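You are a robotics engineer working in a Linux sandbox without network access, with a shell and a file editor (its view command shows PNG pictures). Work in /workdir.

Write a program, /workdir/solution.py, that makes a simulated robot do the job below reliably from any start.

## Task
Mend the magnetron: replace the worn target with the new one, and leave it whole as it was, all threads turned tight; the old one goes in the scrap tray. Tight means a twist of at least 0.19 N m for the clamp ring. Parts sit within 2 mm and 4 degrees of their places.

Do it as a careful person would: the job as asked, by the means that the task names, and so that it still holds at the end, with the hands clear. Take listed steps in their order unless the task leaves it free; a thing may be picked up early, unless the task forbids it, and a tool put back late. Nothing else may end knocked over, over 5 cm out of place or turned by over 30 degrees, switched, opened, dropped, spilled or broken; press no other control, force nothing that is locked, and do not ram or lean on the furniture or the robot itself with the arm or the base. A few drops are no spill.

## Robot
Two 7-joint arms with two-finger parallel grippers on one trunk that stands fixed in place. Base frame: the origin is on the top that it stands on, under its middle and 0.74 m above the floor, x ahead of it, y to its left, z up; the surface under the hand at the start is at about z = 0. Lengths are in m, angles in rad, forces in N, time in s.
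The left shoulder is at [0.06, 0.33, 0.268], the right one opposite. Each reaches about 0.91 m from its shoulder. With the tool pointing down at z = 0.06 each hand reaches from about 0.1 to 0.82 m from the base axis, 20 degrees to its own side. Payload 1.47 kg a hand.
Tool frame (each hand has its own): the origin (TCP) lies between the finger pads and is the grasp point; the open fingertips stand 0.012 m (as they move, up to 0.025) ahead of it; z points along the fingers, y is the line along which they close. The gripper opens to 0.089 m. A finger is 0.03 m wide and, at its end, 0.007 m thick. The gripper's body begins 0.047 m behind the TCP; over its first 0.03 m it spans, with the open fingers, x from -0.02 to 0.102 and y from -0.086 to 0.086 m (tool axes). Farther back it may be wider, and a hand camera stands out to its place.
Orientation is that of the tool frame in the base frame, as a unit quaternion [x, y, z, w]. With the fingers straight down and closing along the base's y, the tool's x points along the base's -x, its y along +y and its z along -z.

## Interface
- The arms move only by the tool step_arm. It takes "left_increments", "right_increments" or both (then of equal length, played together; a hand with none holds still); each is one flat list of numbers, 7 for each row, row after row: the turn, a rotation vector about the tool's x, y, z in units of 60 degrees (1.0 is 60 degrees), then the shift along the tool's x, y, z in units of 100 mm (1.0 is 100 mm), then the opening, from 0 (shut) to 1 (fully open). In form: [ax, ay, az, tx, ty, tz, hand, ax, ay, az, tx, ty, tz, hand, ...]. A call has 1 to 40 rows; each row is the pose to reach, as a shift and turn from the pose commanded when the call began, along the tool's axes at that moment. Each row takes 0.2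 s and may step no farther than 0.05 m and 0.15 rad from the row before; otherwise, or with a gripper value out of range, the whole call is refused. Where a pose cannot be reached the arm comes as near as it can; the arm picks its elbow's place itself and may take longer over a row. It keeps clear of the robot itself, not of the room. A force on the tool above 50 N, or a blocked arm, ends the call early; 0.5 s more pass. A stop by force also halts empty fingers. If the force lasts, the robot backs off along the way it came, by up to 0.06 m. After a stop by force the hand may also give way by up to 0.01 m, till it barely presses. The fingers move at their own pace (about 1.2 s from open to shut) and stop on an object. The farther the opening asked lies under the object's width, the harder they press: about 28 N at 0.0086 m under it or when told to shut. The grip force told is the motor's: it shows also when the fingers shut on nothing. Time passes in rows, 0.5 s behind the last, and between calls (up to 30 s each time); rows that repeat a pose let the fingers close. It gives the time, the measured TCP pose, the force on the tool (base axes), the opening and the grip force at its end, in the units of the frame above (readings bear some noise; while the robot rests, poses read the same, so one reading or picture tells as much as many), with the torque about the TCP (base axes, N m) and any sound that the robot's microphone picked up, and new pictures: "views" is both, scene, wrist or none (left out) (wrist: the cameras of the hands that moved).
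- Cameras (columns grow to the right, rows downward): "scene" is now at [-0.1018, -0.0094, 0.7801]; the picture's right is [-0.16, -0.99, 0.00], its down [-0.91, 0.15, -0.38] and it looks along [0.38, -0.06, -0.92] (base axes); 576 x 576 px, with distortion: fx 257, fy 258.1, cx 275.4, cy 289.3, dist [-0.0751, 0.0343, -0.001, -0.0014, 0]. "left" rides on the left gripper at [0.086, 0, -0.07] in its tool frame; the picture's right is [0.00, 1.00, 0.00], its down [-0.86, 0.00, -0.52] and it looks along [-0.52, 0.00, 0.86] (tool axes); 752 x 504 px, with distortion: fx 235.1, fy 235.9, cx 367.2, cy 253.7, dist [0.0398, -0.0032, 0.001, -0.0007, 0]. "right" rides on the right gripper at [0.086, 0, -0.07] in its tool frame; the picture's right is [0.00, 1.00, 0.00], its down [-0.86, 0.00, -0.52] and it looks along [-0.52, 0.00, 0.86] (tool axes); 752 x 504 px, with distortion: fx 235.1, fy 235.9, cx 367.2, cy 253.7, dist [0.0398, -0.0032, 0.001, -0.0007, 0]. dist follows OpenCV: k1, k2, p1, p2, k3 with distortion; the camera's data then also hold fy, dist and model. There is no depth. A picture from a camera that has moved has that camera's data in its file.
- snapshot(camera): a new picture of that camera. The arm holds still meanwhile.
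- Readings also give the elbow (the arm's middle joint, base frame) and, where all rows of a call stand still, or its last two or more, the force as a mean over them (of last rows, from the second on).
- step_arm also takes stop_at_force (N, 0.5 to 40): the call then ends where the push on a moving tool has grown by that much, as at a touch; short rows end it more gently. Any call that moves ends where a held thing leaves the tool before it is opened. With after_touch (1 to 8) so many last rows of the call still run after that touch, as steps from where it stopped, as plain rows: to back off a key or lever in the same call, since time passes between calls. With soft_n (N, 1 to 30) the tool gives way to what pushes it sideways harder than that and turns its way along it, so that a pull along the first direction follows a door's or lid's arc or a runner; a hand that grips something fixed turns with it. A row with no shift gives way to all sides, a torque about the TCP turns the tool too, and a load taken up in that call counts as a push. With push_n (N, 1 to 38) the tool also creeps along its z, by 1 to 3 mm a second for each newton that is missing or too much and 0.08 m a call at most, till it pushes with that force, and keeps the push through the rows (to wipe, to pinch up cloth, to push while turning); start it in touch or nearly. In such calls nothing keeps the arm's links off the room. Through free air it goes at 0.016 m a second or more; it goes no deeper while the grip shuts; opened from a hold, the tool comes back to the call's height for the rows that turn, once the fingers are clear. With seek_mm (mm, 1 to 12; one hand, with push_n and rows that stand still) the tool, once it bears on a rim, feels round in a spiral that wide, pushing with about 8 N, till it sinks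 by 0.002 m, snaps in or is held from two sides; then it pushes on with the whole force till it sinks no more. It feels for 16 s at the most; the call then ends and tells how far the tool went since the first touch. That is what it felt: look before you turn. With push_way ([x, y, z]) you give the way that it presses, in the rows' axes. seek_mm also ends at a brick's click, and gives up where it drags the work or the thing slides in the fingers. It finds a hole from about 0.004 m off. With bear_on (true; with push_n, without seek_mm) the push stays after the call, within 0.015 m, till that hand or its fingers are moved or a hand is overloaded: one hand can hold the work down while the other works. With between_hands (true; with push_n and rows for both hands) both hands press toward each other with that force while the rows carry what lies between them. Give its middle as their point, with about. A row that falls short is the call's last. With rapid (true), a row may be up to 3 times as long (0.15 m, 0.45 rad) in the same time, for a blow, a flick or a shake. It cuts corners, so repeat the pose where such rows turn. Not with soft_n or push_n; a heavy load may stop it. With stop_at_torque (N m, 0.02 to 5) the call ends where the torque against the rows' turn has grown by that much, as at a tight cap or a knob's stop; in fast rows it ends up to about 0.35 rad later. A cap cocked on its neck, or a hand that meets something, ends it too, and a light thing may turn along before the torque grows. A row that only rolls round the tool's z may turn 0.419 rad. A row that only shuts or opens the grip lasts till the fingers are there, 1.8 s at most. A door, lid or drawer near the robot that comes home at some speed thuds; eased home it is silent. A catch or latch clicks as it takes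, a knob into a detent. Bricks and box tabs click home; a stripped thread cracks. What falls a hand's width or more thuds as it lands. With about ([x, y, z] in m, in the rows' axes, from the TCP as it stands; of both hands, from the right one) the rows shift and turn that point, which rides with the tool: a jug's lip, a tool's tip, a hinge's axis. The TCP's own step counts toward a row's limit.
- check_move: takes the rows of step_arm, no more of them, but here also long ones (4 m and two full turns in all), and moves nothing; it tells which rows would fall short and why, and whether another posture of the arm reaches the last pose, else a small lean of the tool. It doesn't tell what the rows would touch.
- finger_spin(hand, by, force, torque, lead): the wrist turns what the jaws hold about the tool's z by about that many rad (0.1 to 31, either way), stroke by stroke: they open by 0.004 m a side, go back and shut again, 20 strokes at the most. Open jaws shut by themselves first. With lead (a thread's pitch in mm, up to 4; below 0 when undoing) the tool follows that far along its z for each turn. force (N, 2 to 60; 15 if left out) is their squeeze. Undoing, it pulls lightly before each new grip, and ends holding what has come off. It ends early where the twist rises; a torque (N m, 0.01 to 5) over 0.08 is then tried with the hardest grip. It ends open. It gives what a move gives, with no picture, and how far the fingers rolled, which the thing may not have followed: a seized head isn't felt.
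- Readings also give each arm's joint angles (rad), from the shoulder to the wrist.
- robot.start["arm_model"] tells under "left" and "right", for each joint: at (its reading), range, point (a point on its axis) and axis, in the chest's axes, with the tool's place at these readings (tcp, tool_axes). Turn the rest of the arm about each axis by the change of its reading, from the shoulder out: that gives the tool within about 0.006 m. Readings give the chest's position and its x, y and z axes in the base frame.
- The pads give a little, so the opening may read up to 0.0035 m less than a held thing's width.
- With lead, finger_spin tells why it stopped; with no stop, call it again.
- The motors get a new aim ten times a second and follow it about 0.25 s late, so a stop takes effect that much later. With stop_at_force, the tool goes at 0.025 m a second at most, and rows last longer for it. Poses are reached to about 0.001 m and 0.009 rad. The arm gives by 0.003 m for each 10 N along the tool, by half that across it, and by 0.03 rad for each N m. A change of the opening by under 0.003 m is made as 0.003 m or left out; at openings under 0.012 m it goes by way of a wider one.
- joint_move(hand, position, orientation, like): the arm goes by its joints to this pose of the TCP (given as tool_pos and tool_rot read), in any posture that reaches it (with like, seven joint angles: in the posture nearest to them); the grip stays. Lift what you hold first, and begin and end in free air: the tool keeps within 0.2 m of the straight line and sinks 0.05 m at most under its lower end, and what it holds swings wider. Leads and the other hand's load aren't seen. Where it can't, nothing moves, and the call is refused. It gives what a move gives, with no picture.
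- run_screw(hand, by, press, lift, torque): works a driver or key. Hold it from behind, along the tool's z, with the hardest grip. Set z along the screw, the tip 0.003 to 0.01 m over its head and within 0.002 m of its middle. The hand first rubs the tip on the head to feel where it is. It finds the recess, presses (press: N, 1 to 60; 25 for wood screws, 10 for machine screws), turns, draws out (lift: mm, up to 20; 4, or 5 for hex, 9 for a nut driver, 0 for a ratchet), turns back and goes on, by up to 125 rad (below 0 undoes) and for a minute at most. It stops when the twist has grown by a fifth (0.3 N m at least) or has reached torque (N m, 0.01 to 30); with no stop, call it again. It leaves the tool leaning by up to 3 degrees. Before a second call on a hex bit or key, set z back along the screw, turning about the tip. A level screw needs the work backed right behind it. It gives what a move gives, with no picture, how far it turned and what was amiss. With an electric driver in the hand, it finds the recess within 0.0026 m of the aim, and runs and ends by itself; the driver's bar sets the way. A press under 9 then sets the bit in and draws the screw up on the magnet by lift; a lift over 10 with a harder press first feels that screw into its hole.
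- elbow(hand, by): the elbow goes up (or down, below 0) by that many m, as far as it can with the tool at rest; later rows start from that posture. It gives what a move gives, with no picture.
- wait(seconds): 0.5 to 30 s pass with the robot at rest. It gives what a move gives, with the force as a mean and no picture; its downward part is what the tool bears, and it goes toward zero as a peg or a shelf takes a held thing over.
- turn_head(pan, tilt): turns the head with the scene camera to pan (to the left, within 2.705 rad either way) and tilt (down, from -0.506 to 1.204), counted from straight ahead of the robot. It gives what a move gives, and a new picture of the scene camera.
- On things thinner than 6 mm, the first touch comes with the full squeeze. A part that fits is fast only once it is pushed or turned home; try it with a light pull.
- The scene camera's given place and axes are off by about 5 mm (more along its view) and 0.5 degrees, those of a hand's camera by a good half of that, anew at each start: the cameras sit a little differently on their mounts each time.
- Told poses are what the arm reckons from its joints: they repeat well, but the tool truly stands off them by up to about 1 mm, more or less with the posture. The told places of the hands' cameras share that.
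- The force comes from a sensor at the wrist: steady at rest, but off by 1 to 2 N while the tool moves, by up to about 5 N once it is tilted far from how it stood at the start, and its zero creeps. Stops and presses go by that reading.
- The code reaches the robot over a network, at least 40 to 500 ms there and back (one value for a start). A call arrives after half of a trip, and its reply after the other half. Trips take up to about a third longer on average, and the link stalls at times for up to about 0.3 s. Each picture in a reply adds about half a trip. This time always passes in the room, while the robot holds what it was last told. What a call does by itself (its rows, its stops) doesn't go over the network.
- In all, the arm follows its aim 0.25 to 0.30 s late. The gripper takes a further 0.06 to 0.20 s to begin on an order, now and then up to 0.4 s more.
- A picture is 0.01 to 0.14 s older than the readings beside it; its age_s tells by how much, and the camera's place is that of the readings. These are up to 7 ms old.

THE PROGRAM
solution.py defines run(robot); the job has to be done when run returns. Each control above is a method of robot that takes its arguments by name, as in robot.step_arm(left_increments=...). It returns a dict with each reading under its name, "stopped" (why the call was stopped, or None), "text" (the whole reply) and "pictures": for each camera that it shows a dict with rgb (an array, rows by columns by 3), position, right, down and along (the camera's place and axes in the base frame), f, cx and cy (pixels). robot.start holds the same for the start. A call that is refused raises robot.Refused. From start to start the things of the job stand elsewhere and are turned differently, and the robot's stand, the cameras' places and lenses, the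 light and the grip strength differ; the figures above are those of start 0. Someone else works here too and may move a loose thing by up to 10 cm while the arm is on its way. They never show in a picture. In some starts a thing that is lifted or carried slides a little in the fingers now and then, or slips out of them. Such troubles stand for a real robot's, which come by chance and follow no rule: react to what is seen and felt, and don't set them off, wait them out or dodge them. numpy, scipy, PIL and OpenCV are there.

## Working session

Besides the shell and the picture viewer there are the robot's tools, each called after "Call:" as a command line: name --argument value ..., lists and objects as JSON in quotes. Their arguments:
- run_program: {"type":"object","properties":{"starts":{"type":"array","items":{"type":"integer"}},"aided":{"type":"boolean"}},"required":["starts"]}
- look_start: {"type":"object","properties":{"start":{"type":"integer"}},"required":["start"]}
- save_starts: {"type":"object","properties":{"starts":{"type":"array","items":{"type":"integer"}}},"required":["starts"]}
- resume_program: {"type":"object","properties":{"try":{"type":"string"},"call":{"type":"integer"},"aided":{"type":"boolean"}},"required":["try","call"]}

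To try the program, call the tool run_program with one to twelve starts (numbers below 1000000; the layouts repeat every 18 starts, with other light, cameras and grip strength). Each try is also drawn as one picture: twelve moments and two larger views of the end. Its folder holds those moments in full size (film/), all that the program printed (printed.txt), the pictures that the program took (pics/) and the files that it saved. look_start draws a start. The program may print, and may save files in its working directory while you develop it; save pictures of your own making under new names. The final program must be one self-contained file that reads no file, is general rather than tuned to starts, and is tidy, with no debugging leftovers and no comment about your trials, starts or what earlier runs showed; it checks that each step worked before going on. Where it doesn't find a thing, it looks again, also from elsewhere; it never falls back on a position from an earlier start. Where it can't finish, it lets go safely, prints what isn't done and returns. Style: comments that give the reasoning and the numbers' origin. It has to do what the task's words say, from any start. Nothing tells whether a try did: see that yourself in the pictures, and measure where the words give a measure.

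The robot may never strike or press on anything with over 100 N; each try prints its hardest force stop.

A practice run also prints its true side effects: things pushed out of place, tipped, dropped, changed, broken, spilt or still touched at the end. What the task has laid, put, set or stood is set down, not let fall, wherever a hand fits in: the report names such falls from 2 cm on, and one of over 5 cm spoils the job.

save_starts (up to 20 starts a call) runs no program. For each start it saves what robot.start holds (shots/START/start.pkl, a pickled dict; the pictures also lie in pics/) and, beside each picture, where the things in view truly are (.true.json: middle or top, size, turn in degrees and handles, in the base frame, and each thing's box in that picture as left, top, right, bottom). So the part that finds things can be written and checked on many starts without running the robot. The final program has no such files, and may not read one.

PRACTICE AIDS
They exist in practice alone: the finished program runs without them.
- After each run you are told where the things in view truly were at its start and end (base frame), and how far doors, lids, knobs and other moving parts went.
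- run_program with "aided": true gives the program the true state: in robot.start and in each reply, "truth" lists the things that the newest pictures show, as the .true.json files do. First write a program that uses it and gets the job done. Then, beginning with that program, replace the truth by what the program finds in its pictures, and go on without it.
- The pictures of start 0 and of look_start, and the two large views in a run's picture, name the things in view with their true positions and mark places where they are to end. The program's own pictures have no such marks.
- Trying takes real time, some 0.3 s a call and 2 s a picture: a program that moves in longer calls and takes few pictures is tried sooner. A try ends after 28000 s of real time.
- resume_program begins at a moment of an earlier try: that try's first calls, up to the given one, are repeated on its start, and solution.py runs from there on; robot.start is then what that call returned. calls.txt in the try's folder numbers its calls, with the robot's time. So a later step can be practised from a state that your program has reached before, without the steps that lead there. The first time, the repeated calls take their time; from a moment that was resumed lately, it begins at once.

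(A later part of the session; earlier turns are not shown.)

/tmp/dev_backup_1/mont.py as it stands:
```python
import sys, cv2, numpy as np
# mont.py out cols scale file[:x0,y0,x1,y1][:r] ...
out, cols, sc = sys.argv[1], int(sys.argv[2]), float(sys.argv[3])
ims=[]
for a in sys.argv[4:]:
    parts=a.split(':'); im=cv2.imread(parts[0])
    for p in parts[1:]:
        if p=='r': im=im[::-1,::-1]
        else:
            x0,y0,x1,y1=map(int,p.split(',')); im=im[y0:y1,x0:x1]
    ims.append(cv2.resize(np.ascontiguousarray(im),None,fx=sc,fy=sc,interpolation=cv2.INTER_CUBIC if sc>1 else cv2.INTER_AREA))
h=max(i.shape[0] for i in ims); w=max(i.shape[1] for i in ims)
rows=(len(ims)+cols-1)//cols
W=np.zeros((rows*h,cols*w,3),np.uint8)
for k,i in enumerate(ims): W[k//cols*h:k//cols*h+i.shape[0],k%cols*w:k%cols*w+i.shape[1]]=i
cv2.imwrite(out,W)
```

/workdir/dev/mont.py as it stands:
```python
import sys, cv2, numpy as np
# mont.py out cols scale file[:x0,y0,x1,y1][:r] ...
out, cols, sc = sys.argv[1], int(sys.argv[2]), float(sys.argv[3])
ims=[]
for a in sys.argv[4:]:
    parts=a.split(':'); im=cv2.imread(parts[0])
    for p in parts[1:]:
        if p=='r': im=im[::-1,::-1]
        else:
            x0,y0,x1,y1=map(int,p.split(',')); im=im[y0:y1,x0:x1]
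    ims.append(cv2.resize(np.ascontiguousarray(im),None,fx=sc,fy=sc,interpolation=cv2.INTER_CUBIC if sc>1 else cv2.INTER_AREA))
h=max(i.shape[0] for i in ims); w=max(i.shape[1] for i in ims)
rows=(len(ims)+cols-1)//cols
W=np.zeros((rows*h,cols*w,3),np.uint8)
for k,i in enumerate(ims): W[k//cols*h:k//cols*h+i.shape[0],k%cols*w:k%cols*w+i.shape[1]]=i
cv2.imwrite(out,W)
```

```bash
cd /workdir && sed -n '/== fit_new_target/,/== fit_shield/p' runs/016_start10/log.txt | grep -v 'would fall short' | cut -c1-290 | head -130
```

```text
== fit_new_target
      check [ 0.105 -0.219  0.047  0.393  0.   ] every row is in reach
      check [ 0.105 -0.219  0.047  0.393  0.   ] every row is in reach
      #176 t=351.8 l [ 104.5 -218.3  106.4] e [-0.1  0.6 -0.1] yaw 22 tilt [0.1 0.1] F [0.1 0.6 0.1] Tz 0.0 op 0.0515 0.0 
      #177 t=353.0 l [ 105.2 -218.5  106.2] e [ 0.6  0.4 -0.3] yaw 22 tilt [0.1 0.1] F [ 0.1  0.7 -0.1] Tz 0.0 op 0.0575 0.0 
      #178 t=354.1 l [ 105.2 -218.4  106.2] e [ 0.6  0.5 -0.3] yaw 22 tilt [0.1 0.1] F [ 0.1  0.5 -0.1] Tz 0.01 op 0.0575 0.0 {'views': 'wrist'}
   measure new target score 0.90 [  97.1 -215.3   25. ] (array([  98. , -215.5,   25.4]), array([ 0.2, -0.7]), np.float64(0.81)) TRUE@178 new target [0.097, -0.216, 0.023] yaw -122.0 tilt 0
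      #179 t=357.8 l [  99.8 -215.5   60.9] e [ 0.3 -0.5 -0.1] yaw 22 tilt [-0.   0.1] F [ 0.1  0.4 -0.1] Tz 0.01 op 0.0575 0.1 {'stop_at_force': 6}
      #180 t=358.9 l [  98.9 -215.1   60.7] e [-0.6 -0.1 -0.3] yaw 22 tilt [0.1 0.1] F [0.1 0.3 0.1] Tz 0.01 op 0.0575 0.1 {'views': 'wrist'}
   measure new target score 0.88 [  97.2 -215.9   25. ] (array([  98.5, -215.3,   27.1]), array([-0.2, -0.9]), np.float64(0.79)) TRUE@180 new target [0.097, -0.216, 0.023] yaw -122.0 tilt 0
      #181 t=360.3 l [  99.2 -215.2   60.7] e [ 0.  -0.2 -0.3] yaw 22 tilt [0.1 0.1] F [0.3 0.4 0.1] Tz 0.01 op 0.0575 0.1 
      #182 t=361.8 l [  98.8 -215.6   53. ] e [-0.4 -0.6  6.5] yaw 22 tilt [0.1 0.1] F [0.3 0.5 0.4] Tz 0.0 op 0.0575 0.0 {'stop_at_force': 5} left hand out of reach, approached as far as the arm can: row 3 (row 3: the arm would meet the robot's body; short by 0.003 m and 0.0 rad)
      #183 t=363.7 l [  98.9 -215.5   53. ] e [-0.3 -0.5  6.5] yaw 22 tilt [0.1 0.1] F [0.2 0.5 0.3] Tz 0.01 op 0.0 21.5  left hand out of reach, approached as far as the arm can: row 1 (row 1: the arm would meet the robot's body; short by 0.005 m and 0.0 rad)
!! TROUBLE Lost('the new target is not between the fingers') ['TRUE@183 ground shield [0.299, -0.14, 0.025] yaw 180.0 tilt 0', 'TRUE@183 clamp ring [0.319, 0.08, 0.009] yaw -101.0 tilt 0', 'TRUE@183 worn target [0.195, 0.218, 0.009] yaw -135.0 tilt 0', 'TRUE@183 new target [0.097, -0.216, 
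      #184 t=365.1 l [  98.9 -215.5   53. ] e [-0.3 -0.5  6.5] yaw 22 tilt [0.1 0.1] F [0.4 0.5 0.3] Tz 0.0 op 0.012 0.1 
      #185 t=367.7 l [  98.7 -214.9  143.5] e [-0.5  0.1  7. ] yaw 22 tilt [ 0.  -0.1] F [0.1 0.1 0. ] Tz 0.01 op 0.012 0.0 
      #186 t=370.1 l [ 299.4 -214.5  305.7] e [-0.6  0.5  5.7] yaw -0 tilt [0.  0.1] F [0.4 0.2 0. ] Tz -0.01 op 0.012 0.1 
      #187 t=371.2 l [ 299.9 -215.8  302. ] e [-0.1 -0.8  2. ] yaw -0 tilt [0.1 0.1] F [ 0.1  0.8 -0.4] Tz 0.0 op 0.012 0.2 {'views': 'wrist'}
      #188 turn_head {'pan': 0.0, 'tilt': 1.2}
   candidate new target [ 0.0835 -0.2141  0.01  ] 0.95 [ 0.5  -0.13]
   candidate new target [ 0.0985 -0.2142  0.028 ] 0.93 [0.48 0.25]
   candidate new target [ 0.1152 -0.228   0.01  ] 0.7 [-0.06  0.25]
   candidate new target [ 0.1101 -0.2226  0.028 ] 0.7 [0.48 0.25]
   candidate new target [ 0.0838 -0.195   0.128 ] 0.66 [-0.45  0.21]
found new target (np.float64(0.7370836496353149), array([ 0.0985, -0.2142,  0.028 ])) TRUE@188 new target [0.097, -0.216, 0.023] yaw -122.0 tilt 0
== fit_new_target
      check [ 0.099 -0.214  0.047  0.393  0.   ] every row is in reach
      check [ 0.099 -0.214  0.047  0.393  0.   ] every row is in reach
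      #203 t=380.2 l [  99.7 -215.   108.6] e [ 1.2 -0.8  2.1] yaw 23 tilt [0.2 0. ] F [0.4 0.3 0.3] Tz 0.0 op 0.012 0.1 
      #204 t=382.0 l [  97.4 -214.9  106. ] e [-1.1 -0.7 -0.5] yaw 22 tilt [-0.1 -0.2] F [ 0.  -0.2 -0.4] Tz 0.01 op 0.058 0.0 
      #205 t=383.1 l [  97.4 -215.   106.1] e [-1.1 -0.8 -0.4] yaw 22 tilt [ 0.1 -0.3] F [ 0.  -0.1 -0.5] Tz 0.01 op 0.058 0.1 {'views': 'wrist'}
   measure new target score 0.93 [  98.3 -216.3   25. ] (array([  97.9, -215.9,   24.4]), array([ 0.7, -0.3]), np.float64(0.88)) TRUE@205 new target [0.097, -0.216, 0.023] yaw -122.0 tilt 0
      #206 t=386.1 l [  98.9 -215.3   60.7] e [-0.9 -0.2 -0.3] yaw 22 tilt [-0.1 -0.2] F [0.4 0.3 0.7] Tz 0.01 op 0.058 0.1 {'stop_at_force': 6}
      #207 t=387.2 l [  98.9 -215.4   61.1] e [-0.9 -0.3  0.1] yaw 22 tilt [-0.1 -0.2] F [0.4 0.3 0.3] Tz 0.01 op 0.058 0.0 {'views': 'wrist'}
   measure new target score 0.88 [  98.4 -215.1   28. ] (array([  97.8, -215.4,   26.7]), array([-0.5, -0.7]), np.float64(0.79)) TRUE@207 new target [0.097, -0.216, 0.023] yaw -122.0 tilt 0
      #208 t=388.5 l [  98.9 -215.4   61. ] e [-0.  -0.4  0. ] yaw 22 tilt [-0.1 -0.2] F [0.4 0.5 0.5] Tz 0.01 op 0.058 0.0 
      #209 t=390.0 l [  98.2 -215.7   53.6] e [-0.7 -0.7  7.1] yaw 22 tilt [-0.1 -0.2] F [0.1 0.7 0. ] Tz 0.01 op 0.058 0.1 {'stop_at_force': 5} left hand out of reach, approached as far as the arm can: row 3 (row 3: the arm would meet the robot's body; short by 0.004 m and 0.0 rad)
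      #210 t=391.7 l [  98.3 -215.3   53.6] e [-0.6 -0.3  7.1] yaw 22 tilt [-0.   0.1] F [0.1 0.1 0.1] Tz 0.01 op 0.0 21.3  left hand out of reach, approached as far as the arm can: row 1 (row 1: the arm would meet the robot's body; short by 0.006 m and 0.0 rad)
!! TROUBLE Lost('the new target is not between the fingers') ['TRUE@210 ground shield [0.299, -0.14, 0.025] yaw 180.0 tilt 0', 'TRUE@210 clamp ring [0.319, 0.08, 0.009] yaw -101.0 tilt 0', 'TRUE@210 worn target [0.195, 0.218, 0.009] yaw -135.0 tilt 0', 'TRUE@210 new target [0.097, -0.216, 
      #211 t=393.3 l [  98.3 -215.3   53.5] e [-0.6 -0.3  7. ] yaw 22 tilt [-0.   0.1] F [ 0.1 -0.1  0.3] Tz 0.0 op 0.012 0.0 
      #212 t=395.8 l [  98.8 -215.   143.8] e [-0.1  0.   7.3] yaw 22 tilt [-0.   0.1] F [0.1 0.5 0.1] Tz 0.0 op 0.012 0.1 
      #213 t=398.4 l [ 299.7 -214.8  307.7] e [-0.3  0.2  7.7] yaw 0 tilt [ 0.1 -0.1] F [0.3 0.6 0.3] Tz 0.01 op 0.012 0.1 
      #214 t=399.5 l [ 299.9 -216.   301.2] e [-0.1 -1.   1.2] yaw 0 tilt [0.1 0. ] F [ 0.1  0.5 -0.3] Tz 0.01 op 0.012 0.1 {'views': 'wrist'}
      #215 turn_head {'pan': 0.0, 'tilt': 1.2}
   candidate new target [ 0.0837 -0.2149  0.01  ] 0.93 [ 0.48 -0.13]
   candidate new target [ 0.0988 -0.2149  0.028 ] 0.91 [0.46 0.25]
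   candidate new target [ 0.1834 -0.2151  0.128 ] 0.5 [ 0.05 -0.45]
   candidate new target [ 0.1151 -0.2279  0.01  ] 0.7 [-0.08  0.25]
   candidate new target [ 0.11   -0.2225  0.028 ] 0.7 [0.46 0.25]
   candidate new target [ 0.0838 -0.1949  0.128 ] 0.66 [-0.45  0.21]
found new target (np.float64(0.715427017211914), array([ 0.11  , -0.2225,  0.028 ])) TRUE@215 new target [0.097, -0.216, 0.023] yaw -122.0 tilt 0
== fit_new_target
      check [ 0.11  -0.223  0.047 -1.178  0.   ] every row is in reach
      check [ 0.11  -0.223  0.047 -1.178  0.   ] every row is in reach
      #220 t=405.6 l [ 109.9 -222.6  107.9] e [-0.1 -0.1  1.4] yaw -68 tilt [0.  0.3] F [-0.3  0.4  0.6] Tz 0.01 op 0.012 0.1 
      #221 t=407.5 l [ 109.4 -223.3  107.7] e [-0.6 -0.8  1.2] yaw -68 tilt [-0.   0.2] F [0.1 0.7 0. ] Tz 0.01 op 0.0585 0.0 
      #222 t=408.5 l [ 109.4 -223.4  107.7] e [-0.6 -0.9  1.2] yaw -68 tilt [-0.   0.2] F [ 0.1  0.7 -0.1] Tz 0.01 op 0.0585 0.0 {'views': 'wrist'}
   measure new target score 0.94 [  96.5 -216.5   25. ] (array([  97.3, -216.4,   26.1]), array([ 0.8, -0. ]), np.float64(0.89)) TRUE@222 new target [0.097, -0.216, 0.023] yaw -122.0 tilt 0
      #223 t=410.4 l [ 105.7 -221.5   92.1] e [ 7.8 -3.9 31.1] yaw -68 tilt [-0.   0.2] F [0.1 0.4 0.3] Tz 0.0 op 0.0585 0.0 {'stop_at_force': 6} left hand out of reach, approached as far as the arm can: row 1 (row 1: the arm would meet the robot's body; short by 0.007 m and 0.0 rad)
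!! TROUBLE Trouble("the left arm didn't get to its place") ['TRUE@223 ground shield [0.299, -0.14, 0.025] yaw 180.0 tilt 0', 'TRUE@223 clamp ring [0.319, 0.08, 0.009] yaw -101.0 tilt 0', 'TRUE@223 worn target [0.195, 0.218, 0.009] yaw -135.0 tilt 0', 'TRUE@223 new target [0.097, -0.216, 0.
      #224 t=411.8 l [ 105.8 -221.3   91.9] e [ 0.1  0.2 -0.2] yaw -68 tilt [-0.   0.2] F [0.1 0.6 0.3] Tz 0.01 op 0.0705 0.0 
      #225 t=413.5 l [ 105.4 -221.   123.8] e [ -0.3   0.5 -58.3] yaw -68 tilt [-0.   0.2] F [ 0.2  0.3 -0.1] Tz 0.0 op 0.0705 0.0  left hand out of reach, approached as far as the arm can: row 4 (row 4: the arm would meet the other arm; short by 0.013 m and 0.0 rad)
== fit_new_target
      #262 t=428.9 l [359.1 332.6 359.4] e [ -0.8   2.6 -60.6] yaw -0 tilt [ 0.1 -0.2] F [ 0.1  0.6 -0.2] Tz 0.01 op 0.0705 0.1 
!! TROUBLE Trouble("the left arm didn't get to its place") ['TRUE@262 ground shield [0.299, -0.14, 0.025] yaw 180.0 tilt 0', 'TRUE@262 clamp ring [0.319, 0.08, 0.009] yaw -101.0 tilt 0', 'TRUE@262 worn target [0.195, 0.218, 0.009] yaw -135.0 tilt 0', 'TRUE@262 new target [0.097, -0.216, 0.
      #263 t=430.2 l [358.8 332.3 359.4] e [-0.3 -0.3  0. ] yaw -0 tilt [ 0.1 -0.2] F [-0.1  0.5 -0.2] Tz 0.01 op 0.0825 0.1 
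      #264 t=431.2 l [358.8 332.2 359.3] e [-0.3 -0.4 -0.1] yaw -0 tilt [ 0.1 -0.2] F [-0.1  0.6 -0.1] Tz 0.01 op 0.0825 0.0 
== fit_new_target
      check [ 0.102 -0.216  0.047  0.393  0.2  ] every row is in reach
      check [ 0.345  0.198  0.029 -0.393  0.2  ] every row is in reach
      check [ 0.102 -0.216  0.047  0.393  0.2  ] every row is in reach
      #298 t=446.9 l [ 104.  -216.6  107. ] e [ 1.5 -0.9  0. ] yaw 23 tilt [-10.5  -4.3] F [ 0.6  0.7 -0.4] Tz 0.01 op 0.0825 0.1 
      #299 t=448.3 l [ 102.8 -215.5  107.7] e [0.3 0.2 0.7] yaw 23 tilt [-10.5  -4.4] F [ 0.3  0.2 -0.2] Tz 0.0 op 0.0585 0.1 
      #300 t=449.4 l [ 102.9 -215.6  107.7] e [0.4 0.1 0.7] yaw 23 tilt [-10.5  -4.4] F [ 0.5  0.2 -0.3] Tz 0.01 op 0.0585 0.0 {'views': 'wrist'}
   measure new target score 0.88 [  96.1 -216.6   22. ] (array([  97.5, -216. ,   24.5]), array([ 0.2, -0.9]), np.float64(0.86)) TRUE@300 new target [0.097, -0.216, 0.023] yaw -122.0 tilt 0
      #301 t=452.4 l [ 105.2 -213.1   61.9] e [ 0.5 -0.   0.4] yaw 23 tilt [-10.5  -4.3] F [0.4 0.4 0.3] Tz 0.0 op 0.0585 0.0 {'stop_at_force': 6}
      #302 t=453.5 l [ 105.3 -213.1   62.2] e [ 0.6 -0.   0.7] yaw 23 tilt [-10.5  -4.4] F [0.5 0.3 0.2] Tz 0.0 op 0.0585 0.0 {'views': 'wrist'}
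   measure new target score 0.90 [ 102.2 -213.6   31. ] (array([ 102.6, -213. ,   31.1]), array([-0.1, -1.4]), np.float64(0.67)) TRUE@302 new target [0.097, -0.216, 0.023] yaw -122.0 tilt 0
      #303 t=454.8 l [ 103.4 -212.    61.6] e [-0.1  0.5  0.1] yaw 23 tilt [-10.5  -4.3] F [0.5 0.1 0.1] Tz 0.01 op 0.0585 0.1 
      #304 t=456.5 l [ 103.5 -213.    47.3] e [-0.  -0.5  0.3] yaw 23 tilt [-10.5  -4.3] F [0.5 0.6 0.3] Tz 0.01 op 0.0585 0.2 {'stop_at_force': 5}
      #305 t=459.4 l [ 103.6 -212.9   47.4] e [ 0.1 -0.4  0.4] yaw 23 tilt [-10.5  -4.3] F [0.  1.5 2.7] Tz 0.0 op 0.038 27.1 
      #306 t=461.0 l [ 103.8 -212.6  106.4] e [ 0.3 -0.1 -0.6] yaw 23 tilt [-10.5  -4.3] F [ 0.6  0.4 -1. ] Tz 0.01 op 0.038 26.5 
      check [ 0.345  0.198  0.029 -0.393  0.2  ] every row is in reach
      #308 t=465.1 l [343.6 198.1  88.3] e [-1.   0.  -0.7] yaw -23 tilt [-10.9   4.4] F [ 0.8  0.8 -0.7] Tz 0.04 op 0.038 27.0 
      #309 t=467.8 l [343.9 198.   43.4] e [-0.7 -0.1 -0.6] yaw -22 tilt [-10.3   4.4] F [ 0.3  0.7 -1. ] Tz 0.03 op 0.038 27.4 {'stop_at_force': 4}
      #310 t=471.8 l [344.5 198.1  30. ] e [-0.1  0.  11. ] yaw -22 tilt [-10.3   4.4] F [0.5 0.5 0.4] Tz 0.04 op 0.038 27.4 {'stop_at_force': 3} stopped in row 16 (left hand): the force on the tool changed by as much as was asked; the commanded pose now lies on the row's line, as far alon
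      #311 t=473.6 l [344.5 198.1  30. ] e [-0.1  0.   0. ] yaw -22 tilt [-10.3   4.4] F [0.7 0.4 0.1] Tz 0.03 op 0.052 0.1 
      #312 t=475.3 l [344.7 198.3  89.6] e [0.1 0.2 0.6] yaw -22 tilt [-10.5   4.3] F [ 1.1  0.6 -0.3] Tz 0.03 op 0.052 0.1 
      #313 t=476.4 l [344.7 198.3  89.3] e [0.1 0.2 0.3] yaw -22 tilt [-10.6   4.3] F [ 0.8  0.7 -0.4] Tz 0.04 op 0.052 0.2 {'views': 'wrist'}
   measure new target score 0.92 [339.1 201.    7. ] (array([340.5, 199.7,   8.9]), array([ 1.2, -0.6]), np.float64(0.88)) TRUE@313 new target [0.339, 0.2, 0.005] yaw -171.0 tilt 0
      check [ 0.341  0.199  0.029 -0.393  0.   ] every row is in reach
      #315 t=478.2 l [341.1 198.6  88.3] e [-0.2 -0.8 -0.2] yaw -22 tilt [0.1 0.1] F [ 0.5  0.2 -0.1] Tz 0.0 op 0.052 0.0 
      #316 t=479.5 l [341.3 199.7  88.1] e [-0.   0.3 -0.4] yaw -22 tilt [ 0.1 -0. ] F [ 0.5  0.3 -0.1] Tz 0.01 op 0.058 0.1 
      #317 t=480.6 l [341.4 199.6  88.2] e [ 0.1  0.2 -0.3] yaw -22 tilt [ 0.1 -0. ] F [ 0.4  0.1 -0.1] Tz 0.01 op 0.058 0.0 {'views': 'wrist'}
   measure new target score 0.90 [338.2 200.1   7. ] (array([340.4, 199.6,   8.9]), array([ 1.2, -0.4]), np.float64(0.82)) TRUE@317 new target [0.339, 0.2, 0.005] yaw -171.0 tilt 0
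      #318 t=483.5 l [341.  199.   43.2] e [-0.  -0.3  0.2] yaw -22 tilt [0.  0.1] F [ 0.2  0.2 -0.3] Tz 0.01 op 0.058 0.1 {'stop_at_force': 6}
      #319 t=484.6 l [340.9 199.   43.1] e [-0.1 -0.3  0.1] yaw -22 tilt [ 0.1 -0. ] F [ 0.4  0.1 -0.3] Tz 0.01 op 0.058 0.0 {'views': 'wrist'}
   measure new target score 0.88 [338.7 200.4   7. ] (array([341.3, 199.1,  10.8]), array([ 0.9, -0. ]), np.float64(0.88)) TRUE@319 new target [0.339, 0.2, 0.005] yaw -171.0 tilt 0
      #320 t=486.0 l [340.9 199.   43.1] e [ 0.2 -0.4  0.1] yaw -22 tilt [ 0.1 -0. ] F [ 0.1  0.  -0.2] Tz 0.01 op 0.058 0.0 
      #321 t=487.7 l [339.9 198.9  28.2] e [-0.8 -0.5 -0.3] yaw -22 tilt [ 0.1 -0. ] F [0.2 0.3 0. ] Tz 0.0 op 0.058 0.0 {'stop_at_force': 5}
      #322 t=489.8 l [341.1 199.1  28.2] e [ 0.4 -0.3 -0.3] yaw -22 tilt [0.1 0.1] F [-0.1 -0.2  0.5] Tz 0.01 op 0.0375 27.0 
      #323 t=491.4 l [340.3 199.7  88.7] e [-0.4  0.3  0.2] yaw -22 tilt [-0.1 -0.1] F [ 0.3  0.3 -1.3] Tz 0.0 op 0.0375 26.9 
      #324 t=494.3 l [150.3   0.7 210.5] e [-0.3  0.3  0.5] yaw 45 tilt [-0.2  0.2] F [ 0.9  0.  -1.2] Tz 0.01 op 0.0375 27.2 
      #325 t=495.6 l [151.1   0.8 166.2] e [0.5 0.4 0.6] yaw 45 tilt [-0.1  0.1] F [ 0.4  0.3 -0.5] Tz 0.01 op 0.0375 27.0 
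      #326 t=496.6 l [151.    0.9 166.3] e [0.4 0.5 0.7] yaw 45 tilt [-0.1  0.1] F [ 0.6  0.5 -0.6] Tz 0.0 op 0.0375 27.2 {'views': 'wrist'}
   measure new target score 0.26 [147.4  -2.6 144.8] None TRUE@326 new target [0.148, -0.001, 0.143] yaw -104.0 tilt 0
   lean None
      #327 t=497.9 l [151.    1.5 151.6] e [ 0.4  1.1 -0. ] yaw 45 tilt [-0.1  0.1] F [-0.3  0.3 -1.1] Tz 0.0 op 0.0375 27.1 
      #328 t=499.0 l [151.1   0.1 151.6] e [ 0.5 -0.3 -0. ] yaw 45 tilt [-0.1  0.1] F [ 0.2  0.5 -1.4] Tz 0.0 op 0.0375 26.5 
      #329 t=501.1 l [151.2   0.  148. ] e [ 0.6 -0.4  6.4] yaw 45 tilt [-0.1 -0. ] F [0.3 0.1 0.1] Tz 0.0 op 0.0375 26.9 {'stop_at_force': 3} stopped in row 6 (left hand): the force on the tool changed by as much as was asked; the commanded pose now lies on the row's line, as far along as
      #330 t=502.4 l [151.2   0.  148. ] e [ 0.6 -0.4  0.7] yaw 45 tilt [-0.1 -0. ] F [0.1 0.2 0.2] Tz 0.01 op 0.0375 27.0 
      #331 t=503.6 l [150.4   0.4 148. ] e [-0.2 -0.   1.4] yaw 45 tilt [-0.2 -0.2] F [ 1.3 -0.3  2. ] Tz 0.02 op 0.0375 27.5 
   offered at [-0.2 -0.   2.4] TRUE@331 new target [0.148, -0.002, 0.125] yaw -103.0 tilt 1
      #332 t=511.7 l [152.8   2.6 146.1] e [ 2.2  2.2 -0.5] yaw 45 tilt [0. 0.] F [-0.4 -0.7  0.8] Tz 0.0 op 0.0375 26.6 {'push_n': 5, 'seek_mm': 3} the left tool went since the first touch: [0.0025, 0.0022, -0.0019] stopped in row 4 (left hand): it sank and bears again, or is held from tw
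   sought [2.2 2.2 0.5] clock: 511.7
left_tool_pos: [0.1528, 0.0026, 0.1461]
left_tool_rot: [0.924, 0.383, 0.0, 0.0]
left_force: [-0.4, -0.7, 0.8]
left_mean force: [0.32, 0.45, 4.08]
left_torque: [-0.04, 0.0, 0.0]
left_opening: 0.0375
left_gripper_force: 26.6
left_joint angles: [1.075, -0.33, 0.218, 2.618, 0.094, 0.848, 2.005]
left_elbow: [0.0281, 0.3647, 0.562]
right_tool_pos: [-0.2456, -0.7696, 0.3313]
right_tool_rot: [-0.462, 0.887, 0.0, 0.002]
right_force: [-0.2, -0.1, -0.1]
right_mean force: [-0.2, -0.24, -0.02]
right_torque: [0.01, 0.01, -0.01]
right_opening: 0.0887
```

```bash
cd /workdir && grep -n -B8 -A6 'slipped' runs/012_start0/log.txt runs/013_start*/log.txt | cut -c1-330 | head -60; echo; grep -B6 -A1 'ring slipped' runs/016_start10/log.txt | cut -c1-330; grep -h '   hold' runs/01[2-6]*/log.txt | tr '\n' ';'
```

```text
runs/012_start0/log.txt-66-      #49 t=77.5 l [150.6 -98.7 126.1] e [1.4 1.4 0.5] yaw -44 tilt [0.  0.4] F [3.  1.4 0.7] Tz -0.04 op 0.058 27.7 
runs/012_start0/log.txt-67-      #50 snapshot {'camera': 'left'}
runs/012_start0/log.txt-68-   measure shield score 0.77 [148.5 -99.5 134. ] (array([148.1, -99. , 133.5]), array([0.7, 0.2]), np.float64(0.67)) TRUE@50 shield [0.15, -0.1, 0.11] yaw -90.0 tilt 0
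runs/012_start0/log.txt-69-   hold [-1.6  1.9 -7.4] nominal [ 0.   0.  -7.9]
runs/012_start0/log.txt-70-      #51 t=80.8 l [148.6 -99.4 140.7] e [-0.6  0.7 -0.9] yaw -44 tilt [-0.2  0.2] F [ 0.7  2.2 -3.8] Tz 0.05 op 0.058 27.2  heard: pop
runs/012_start0/log.txt-71-      #52 t=82.9 l [ 149.1 -100.5  210.6] e [-0.1 -0.4  0.6] yaw -44 tilt [-0.1 -0.1] F [ 0.  -0.1 -2.3] Tz 0.0 op 0.058 27.6 
runs/012_start0/log.txt-72-      check [ 0.32  -0.08   0.042 -0.785  0.   ] every row is in reach
runs/012_start0/log.txt-73-      #54 t=85.5 l [319.5 -79.1 102.4] e [-0.5  0.9  0.3] yaw -45 tilt [-0.1  0.3] F [-0.3 -0.2  0.1] Tz 0.0 op 0.0409 1.5  heard: thud stopped in row 7 (left hand): the held thing left the tool; the commanded pose is now the measured one
runs/012_start0/log.txt:74:!! TROUBLE Lost('the shield slipped out of the fingers') ['TRUE@54 ground shield [0.359, -0.029, 0.025] yaw -91.0 tilt 0', 'TRUE@54 clamp ring [0.15, -0.1, 0.121] yaw -90.0 tilt 0', 'TRUE@54 worn target [0.15, -0.1, 0.123] yaw -90.0 tilt 0', 'TRUE@54 new target [0.273, -0.216, 0.023] yaw -113.0 tilt 0'
runs/012_start0/log.txt-75-      #55 t=87.3 l [319.6 -79.2 102.2] e [ 0.1 -0.1 -0.2] yaw -45 tilt [-0.2  0.2] F [ 0.  -0.3  0. ] Tz 0.0 op 0.0531 0.0 
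runs/012_start0/log.txt-76-      #56 t=89.7 l [319.2 -78.7 191.7] e [-0.3  0.4 -0.7] yaw -45 tilt [-0.1  0.3] F [ 0.1 -0.3  0. ] Tz 0.0 op 0.0531 0.0 
runs/012_start0/log.txt-77-      #57 t=92.0 l [300.3 -78.5 299.2] e [ 0.3  0.6 -0.8] yaw 0 tilt [ 0.  -0.1] F [ 0.  -0.1  0. ] Tz 0.0 op 0.0531 0.2 
runs/012_start0/log.txt-78-      #58 snapshot {'camera': 'left'}
runs/012_start0/log.txt-79-      #59 turn_head {'pan': 0.0, 'tilt': 1.2}
runs/012_start0/log.txt-80-   candidate shield [ 0.3589 -0.0311  0.05  ] 0.99 [0.53 0.43]

   measure ring score 0.98 [320.6  79.2  18. ] (array([319.1,  79.7,  16.9]), array([-0.2,  0.2]), np.float64(1.0)) TRUE@348 ring [0.319, 0.08, 0.009] yaw -101.0 tilt 0
      #349 t=538.4 l [319.9  79.3  49.6] e [-0.1 -0.1  0.1] yaw -22 tilt [ 0.2 -0.2] F [0.3 0.4 0.1] Tz 0.0 op 0.0688 0.0 
      #350 t=540.6 l [320.1  78.8  26.2] e [ 0.1 -0.6 -0.3] yaw -22 tilt [ 0.1 -0.1] F [0.  0.2 0. ] Tz 0.01 op 0.0688 0.0 {'stop_at_force': 5}
      #351 t=542.6 l [319.9  79.   26.3] e [-0.1 -0.4 -0.2] yaw -23 tilt [-0.3  0.3] F [0.3 0.3 0.2] Tz 0.01 op 0.048 27.2 
      #352 t=544.3 l [319.8  79.2  86.9] e [-0.2 -0.2  0.4] yaw -23 tilt [-0.3  0.3] F [ 0.3  0.4 -0.7] Tz 0.01 op 0.048 27.7 
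      #353 t=546.1 l [266.   43.  197.4] e [115.4  42.6 -12.6] yaw 8 tilt [0.1 0.1] F [-0.1 -0.4  0. ] Tz 0.0 op 0.0035 1.6  heard: thud stopped in row 5 (left hand): the held thing left the tool; the commanded pose is now the measured one
!! TROUBLE Lost('the ring slipped out of the fingers') ['TRUE@353 ground shield [0.299, -0.14, 0.025] yaw 180.0 tilt 0', 'TRUE@353 clamp ring [0.296, 0.069, 0.009] yaw -85.0 tilt 0', 'TRUE@353 worn target [0.195, 0.218, 0.009] yaw -135.0 tilt 0', 'TRUE@353 new target [0.15, 0.0, 0.123] yaw -104.0 tilt 0']
      #354 t=547.4 l [266.1  43.1 197.6] e [0.1 0.1 0.2] yaw 8 tilt [0. 0.] F [0.5 0.2 0. ] Tz 0.01 op 0.016 0.0 
--
   measure ring score 0.98 [297.7  68.9  18. ] (array([296.3,  69.4,  16.7]), array([-0.2,  0.2]), np.float64(1.0)) TRUE@365 ring [0.296, 0.069, 0.009] yaw -85.0 tilt 0
      #366 t=564.1 l [297.8  68.6  49.6] e [ 0.5 -0.4  0.1] yaw -23 tilt [-0.1 -0.1] F [0.4 0.2 0.1] Tz 0.01 op 0.0695 0.0 
      #367 t=566.2 l [297.7  69.3  26.8] e [0.4 0.3 0.3] yaw -23 tilt [-0.1 -0.1] F [ 0.5  0.5 -0.3] Tz 0.0 op 0.0695 0.0 {'stop_at_force': 5}
      #368 t=568.2 l [297.5  68.8  25.9] e [ 0.2 -0.2 -0.6] yaw -23 tilt [ 0.2 -0. ] F [0.5 0.1 0.3] Tz 0.01 op 0.0488 27.5 
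      #369 t=569.9 l [297.4  69.   87.2] e [0.1 0.  0.7] yaw -23 tilt [ 0.2 -0. ] F [ 0.5  0.7 -0.2] Tz 0.0 op 0.0455 1.0 
      #370 t=570.7 l [295.5  67.9  91.2] e [ 144.9   67.5 -118.8] yaw -21 tilt [ 0.2 -0. ] F [ 0.3 -0.1 -0.2] Tz 0.01 op 0.0 10.4  stopped in row 1 (left hand): the held thing left the tool; the commanded pose is now the measured one
!! TROUBLE Lost('the ring slipped out of the fingers') ['TRUE@370 ground shield [0.299, -0.14, 0.025] yaw 180.0 tilt 0', 'TRUE@370 clamp ring [0.304, 0.071, 0.009] yaw -84.0 tilt 0', 'TRUE@370 worn target [0.195, 0.218, 0.009] yaw -135.0 tilt 0', 'TRUE@370 new target [0.15, 0.0, 0.123] yaw -104.0 tilt 0']
      #371 t=572.4 l [295.7  67.8  91.2] e [ 0.2 -0.1  0. ] yaw -21 tilt [ 0.2 -0.2] F [ 0.1  0.  -0.2] Tz 0.01 op 0.012 0.0 
   hold [-1.6  1.9 -7.4] nominal [ 0.   0.  -7.9];   hold [-5.4  0.8  9.5] nominal [0.  0.  8.5];   hold [-1.   2.4 19.3] nominal [ 0.   0.  18.5];   hold [-1.3  1.8  9.7] nominal [0.  0.  8.5];   hold [-3.5  2.2 -5.9] nominal [ 0.   0.  -7.9];   hold [-1.   0.3 -7.1] nominal [ 0.   0.  -7.9];   hold [-0.  -0.2  8.5] nominal [0.  0.  8.5];   hold [-0.6 -0.3 17.8] nominal [ 0.   0.  18.5];   hold [-0.3 -0.2 16.9] nominal [ 0.   0.  18.5];   hold [-1.  -0.1  9.1] nominal [0.  0.  8.5];   hold [-0.8 -0.1  9. ] nominal [-0.   0.   8.5];   hold [-2.2  0.2 -7.3] nominal [ 0.   0.  -7.9];   hold [-2.9  0.2  0.5] nominal [ 0.4  0.  -7.9];   hold [-1.9  0.2 -7.2] nominal [ 0.   0.  -7.9];   hold [-2.5  0.2 -7.2] nominal [-0.6  0.  -7.9];   hold [-0.8 -0.1 -7.4] nominal [ 0.   0.  -7.9];   hold [0.7 0.1 7.7] nominal [0.  0.  8.5];   hold [-1.9 -0.3 -6.5] nominal [ 0.   0.  -7.9];   hold [-0.1  0.3  7.7] nominal [0.  0.  8.5];   hold [-1.5  0.4  9.4] nominal [0.  0.  8.5];   hold [-1.4  0.3  9.5] nominal [0.2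 0.  8.5];   hold [-2.7  0.1 -2.5] nominal [ 0.   0.  -7.9];   hold [-2.8 -0.3 -2.5] nominal [ 0.3  0.  -7.9];   hold [ 0.3 -0.  -7.7] nominal [ 0.   0.  -7.9];   hold [0.8 0.1 4.9] nominal [0.  0.  8.5];   hold [-1.3  0.3 -7.1] nominal [ 0.   0.  -7.9];   hold [-0.2 -0.   7.3] nominal [0.  0.  8.5];   hold [ 0.  -0.1 -7.6] nominal [ 0.   0.  -7.9];   hold [-0.3 -0.2  7.6] nominal [0.  0.  8.5];   hold [-2.4  0.2 -6.3] nominal [ 0.   0.  -7.9];   hold [-0.5  0.4  7.7] nominal [0.  0.  8.5];   hold [-2.3  0.4 20.7] nominal [ 0.   0.  18.5];   hold [-2.4  0.2 20.8] nominal [-0.   0.  18.5];   hold [-3.5  0.4 16.2] nominal [0.  0.  8.5];   hold [-3.3  0.4 15.8] nominal [0.1 0.  8.5];   hold [-3.5  0.2 -4.7] nominal [ 0.   0.  -7.9];   hold [-3.   0.3 -4.9] nominal [ 0.   0.  -7.9];
```

```bash
cd /workdir && ls runs/016_start1/pics | tail -24 | tr '\n' ' '; echo; ls runs/016_start4/pics | tail -14 | tr '\n' ' '; echo; ls runs/016_start10/pics | grep png | tr '\n' ' '
```

```text
167_right.json 167_right.png 183_right.json 183_right.png 207_left.json 207_left.png 209_left.json 209_left.png 231_left.json 231_left.png 232_scene.json 232_scene.png 234_left.json 234_left.png 235_scene.json 235_scene.png 237_left.json 237_left.png 238_scene.json 238_scene.png 240_left.json 240_left.png 241_scene.json 241_scene.png 
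167_right.json 167_right.png 180_right.json 180_right.png 181_scene.json 181_scene.png 183_right.json 183_right.png 184_scene.json 184_scene.png 186_right.json 186_right.png 187_scene.json 187_scene.png 
000_left.png 000_right.png 000_scene.png 005_left.png 010_right.png 014_scene.png 037_left.png 040_left.png 073_left.png 076_left.png 090_left.png 095_left.png 156_left.png 168_left.png 196_left.png 197_left.png 214_left.png 217_left.png 224_left.png 225_scene.png 242_left.png 244_left.png 252_left.png 253_scene.png 260_left.png 340_left.png 342_left.png 354_left.png 358_left.png 360_left.png 367_left.png 375_left.png 384_left.png 389_left.png 391_left.png 400_left.png 401_scene.png 406_left.png 408_left.png 417_left.png 418_scene.png 423_left.png 425_left.png 432_left.png 439_left.png 488_left.png 494_left.png 496_left.png 504_left.png 515_left.png 
```

```bash
cd /workdir && python3 dev/mont.py /tmp/a.png 2 1.0 runs/016_start4/pics/186_right.png runs/016_start4/pics/180_right.png runs/016_start1/pics/231_left.png runs/016_start1/pics/238_scene.png:0,50,576,554 runs/016_start10/pics/367_left.png runs/016_start10/pics/384_left.png
```

```text
(no output)
```

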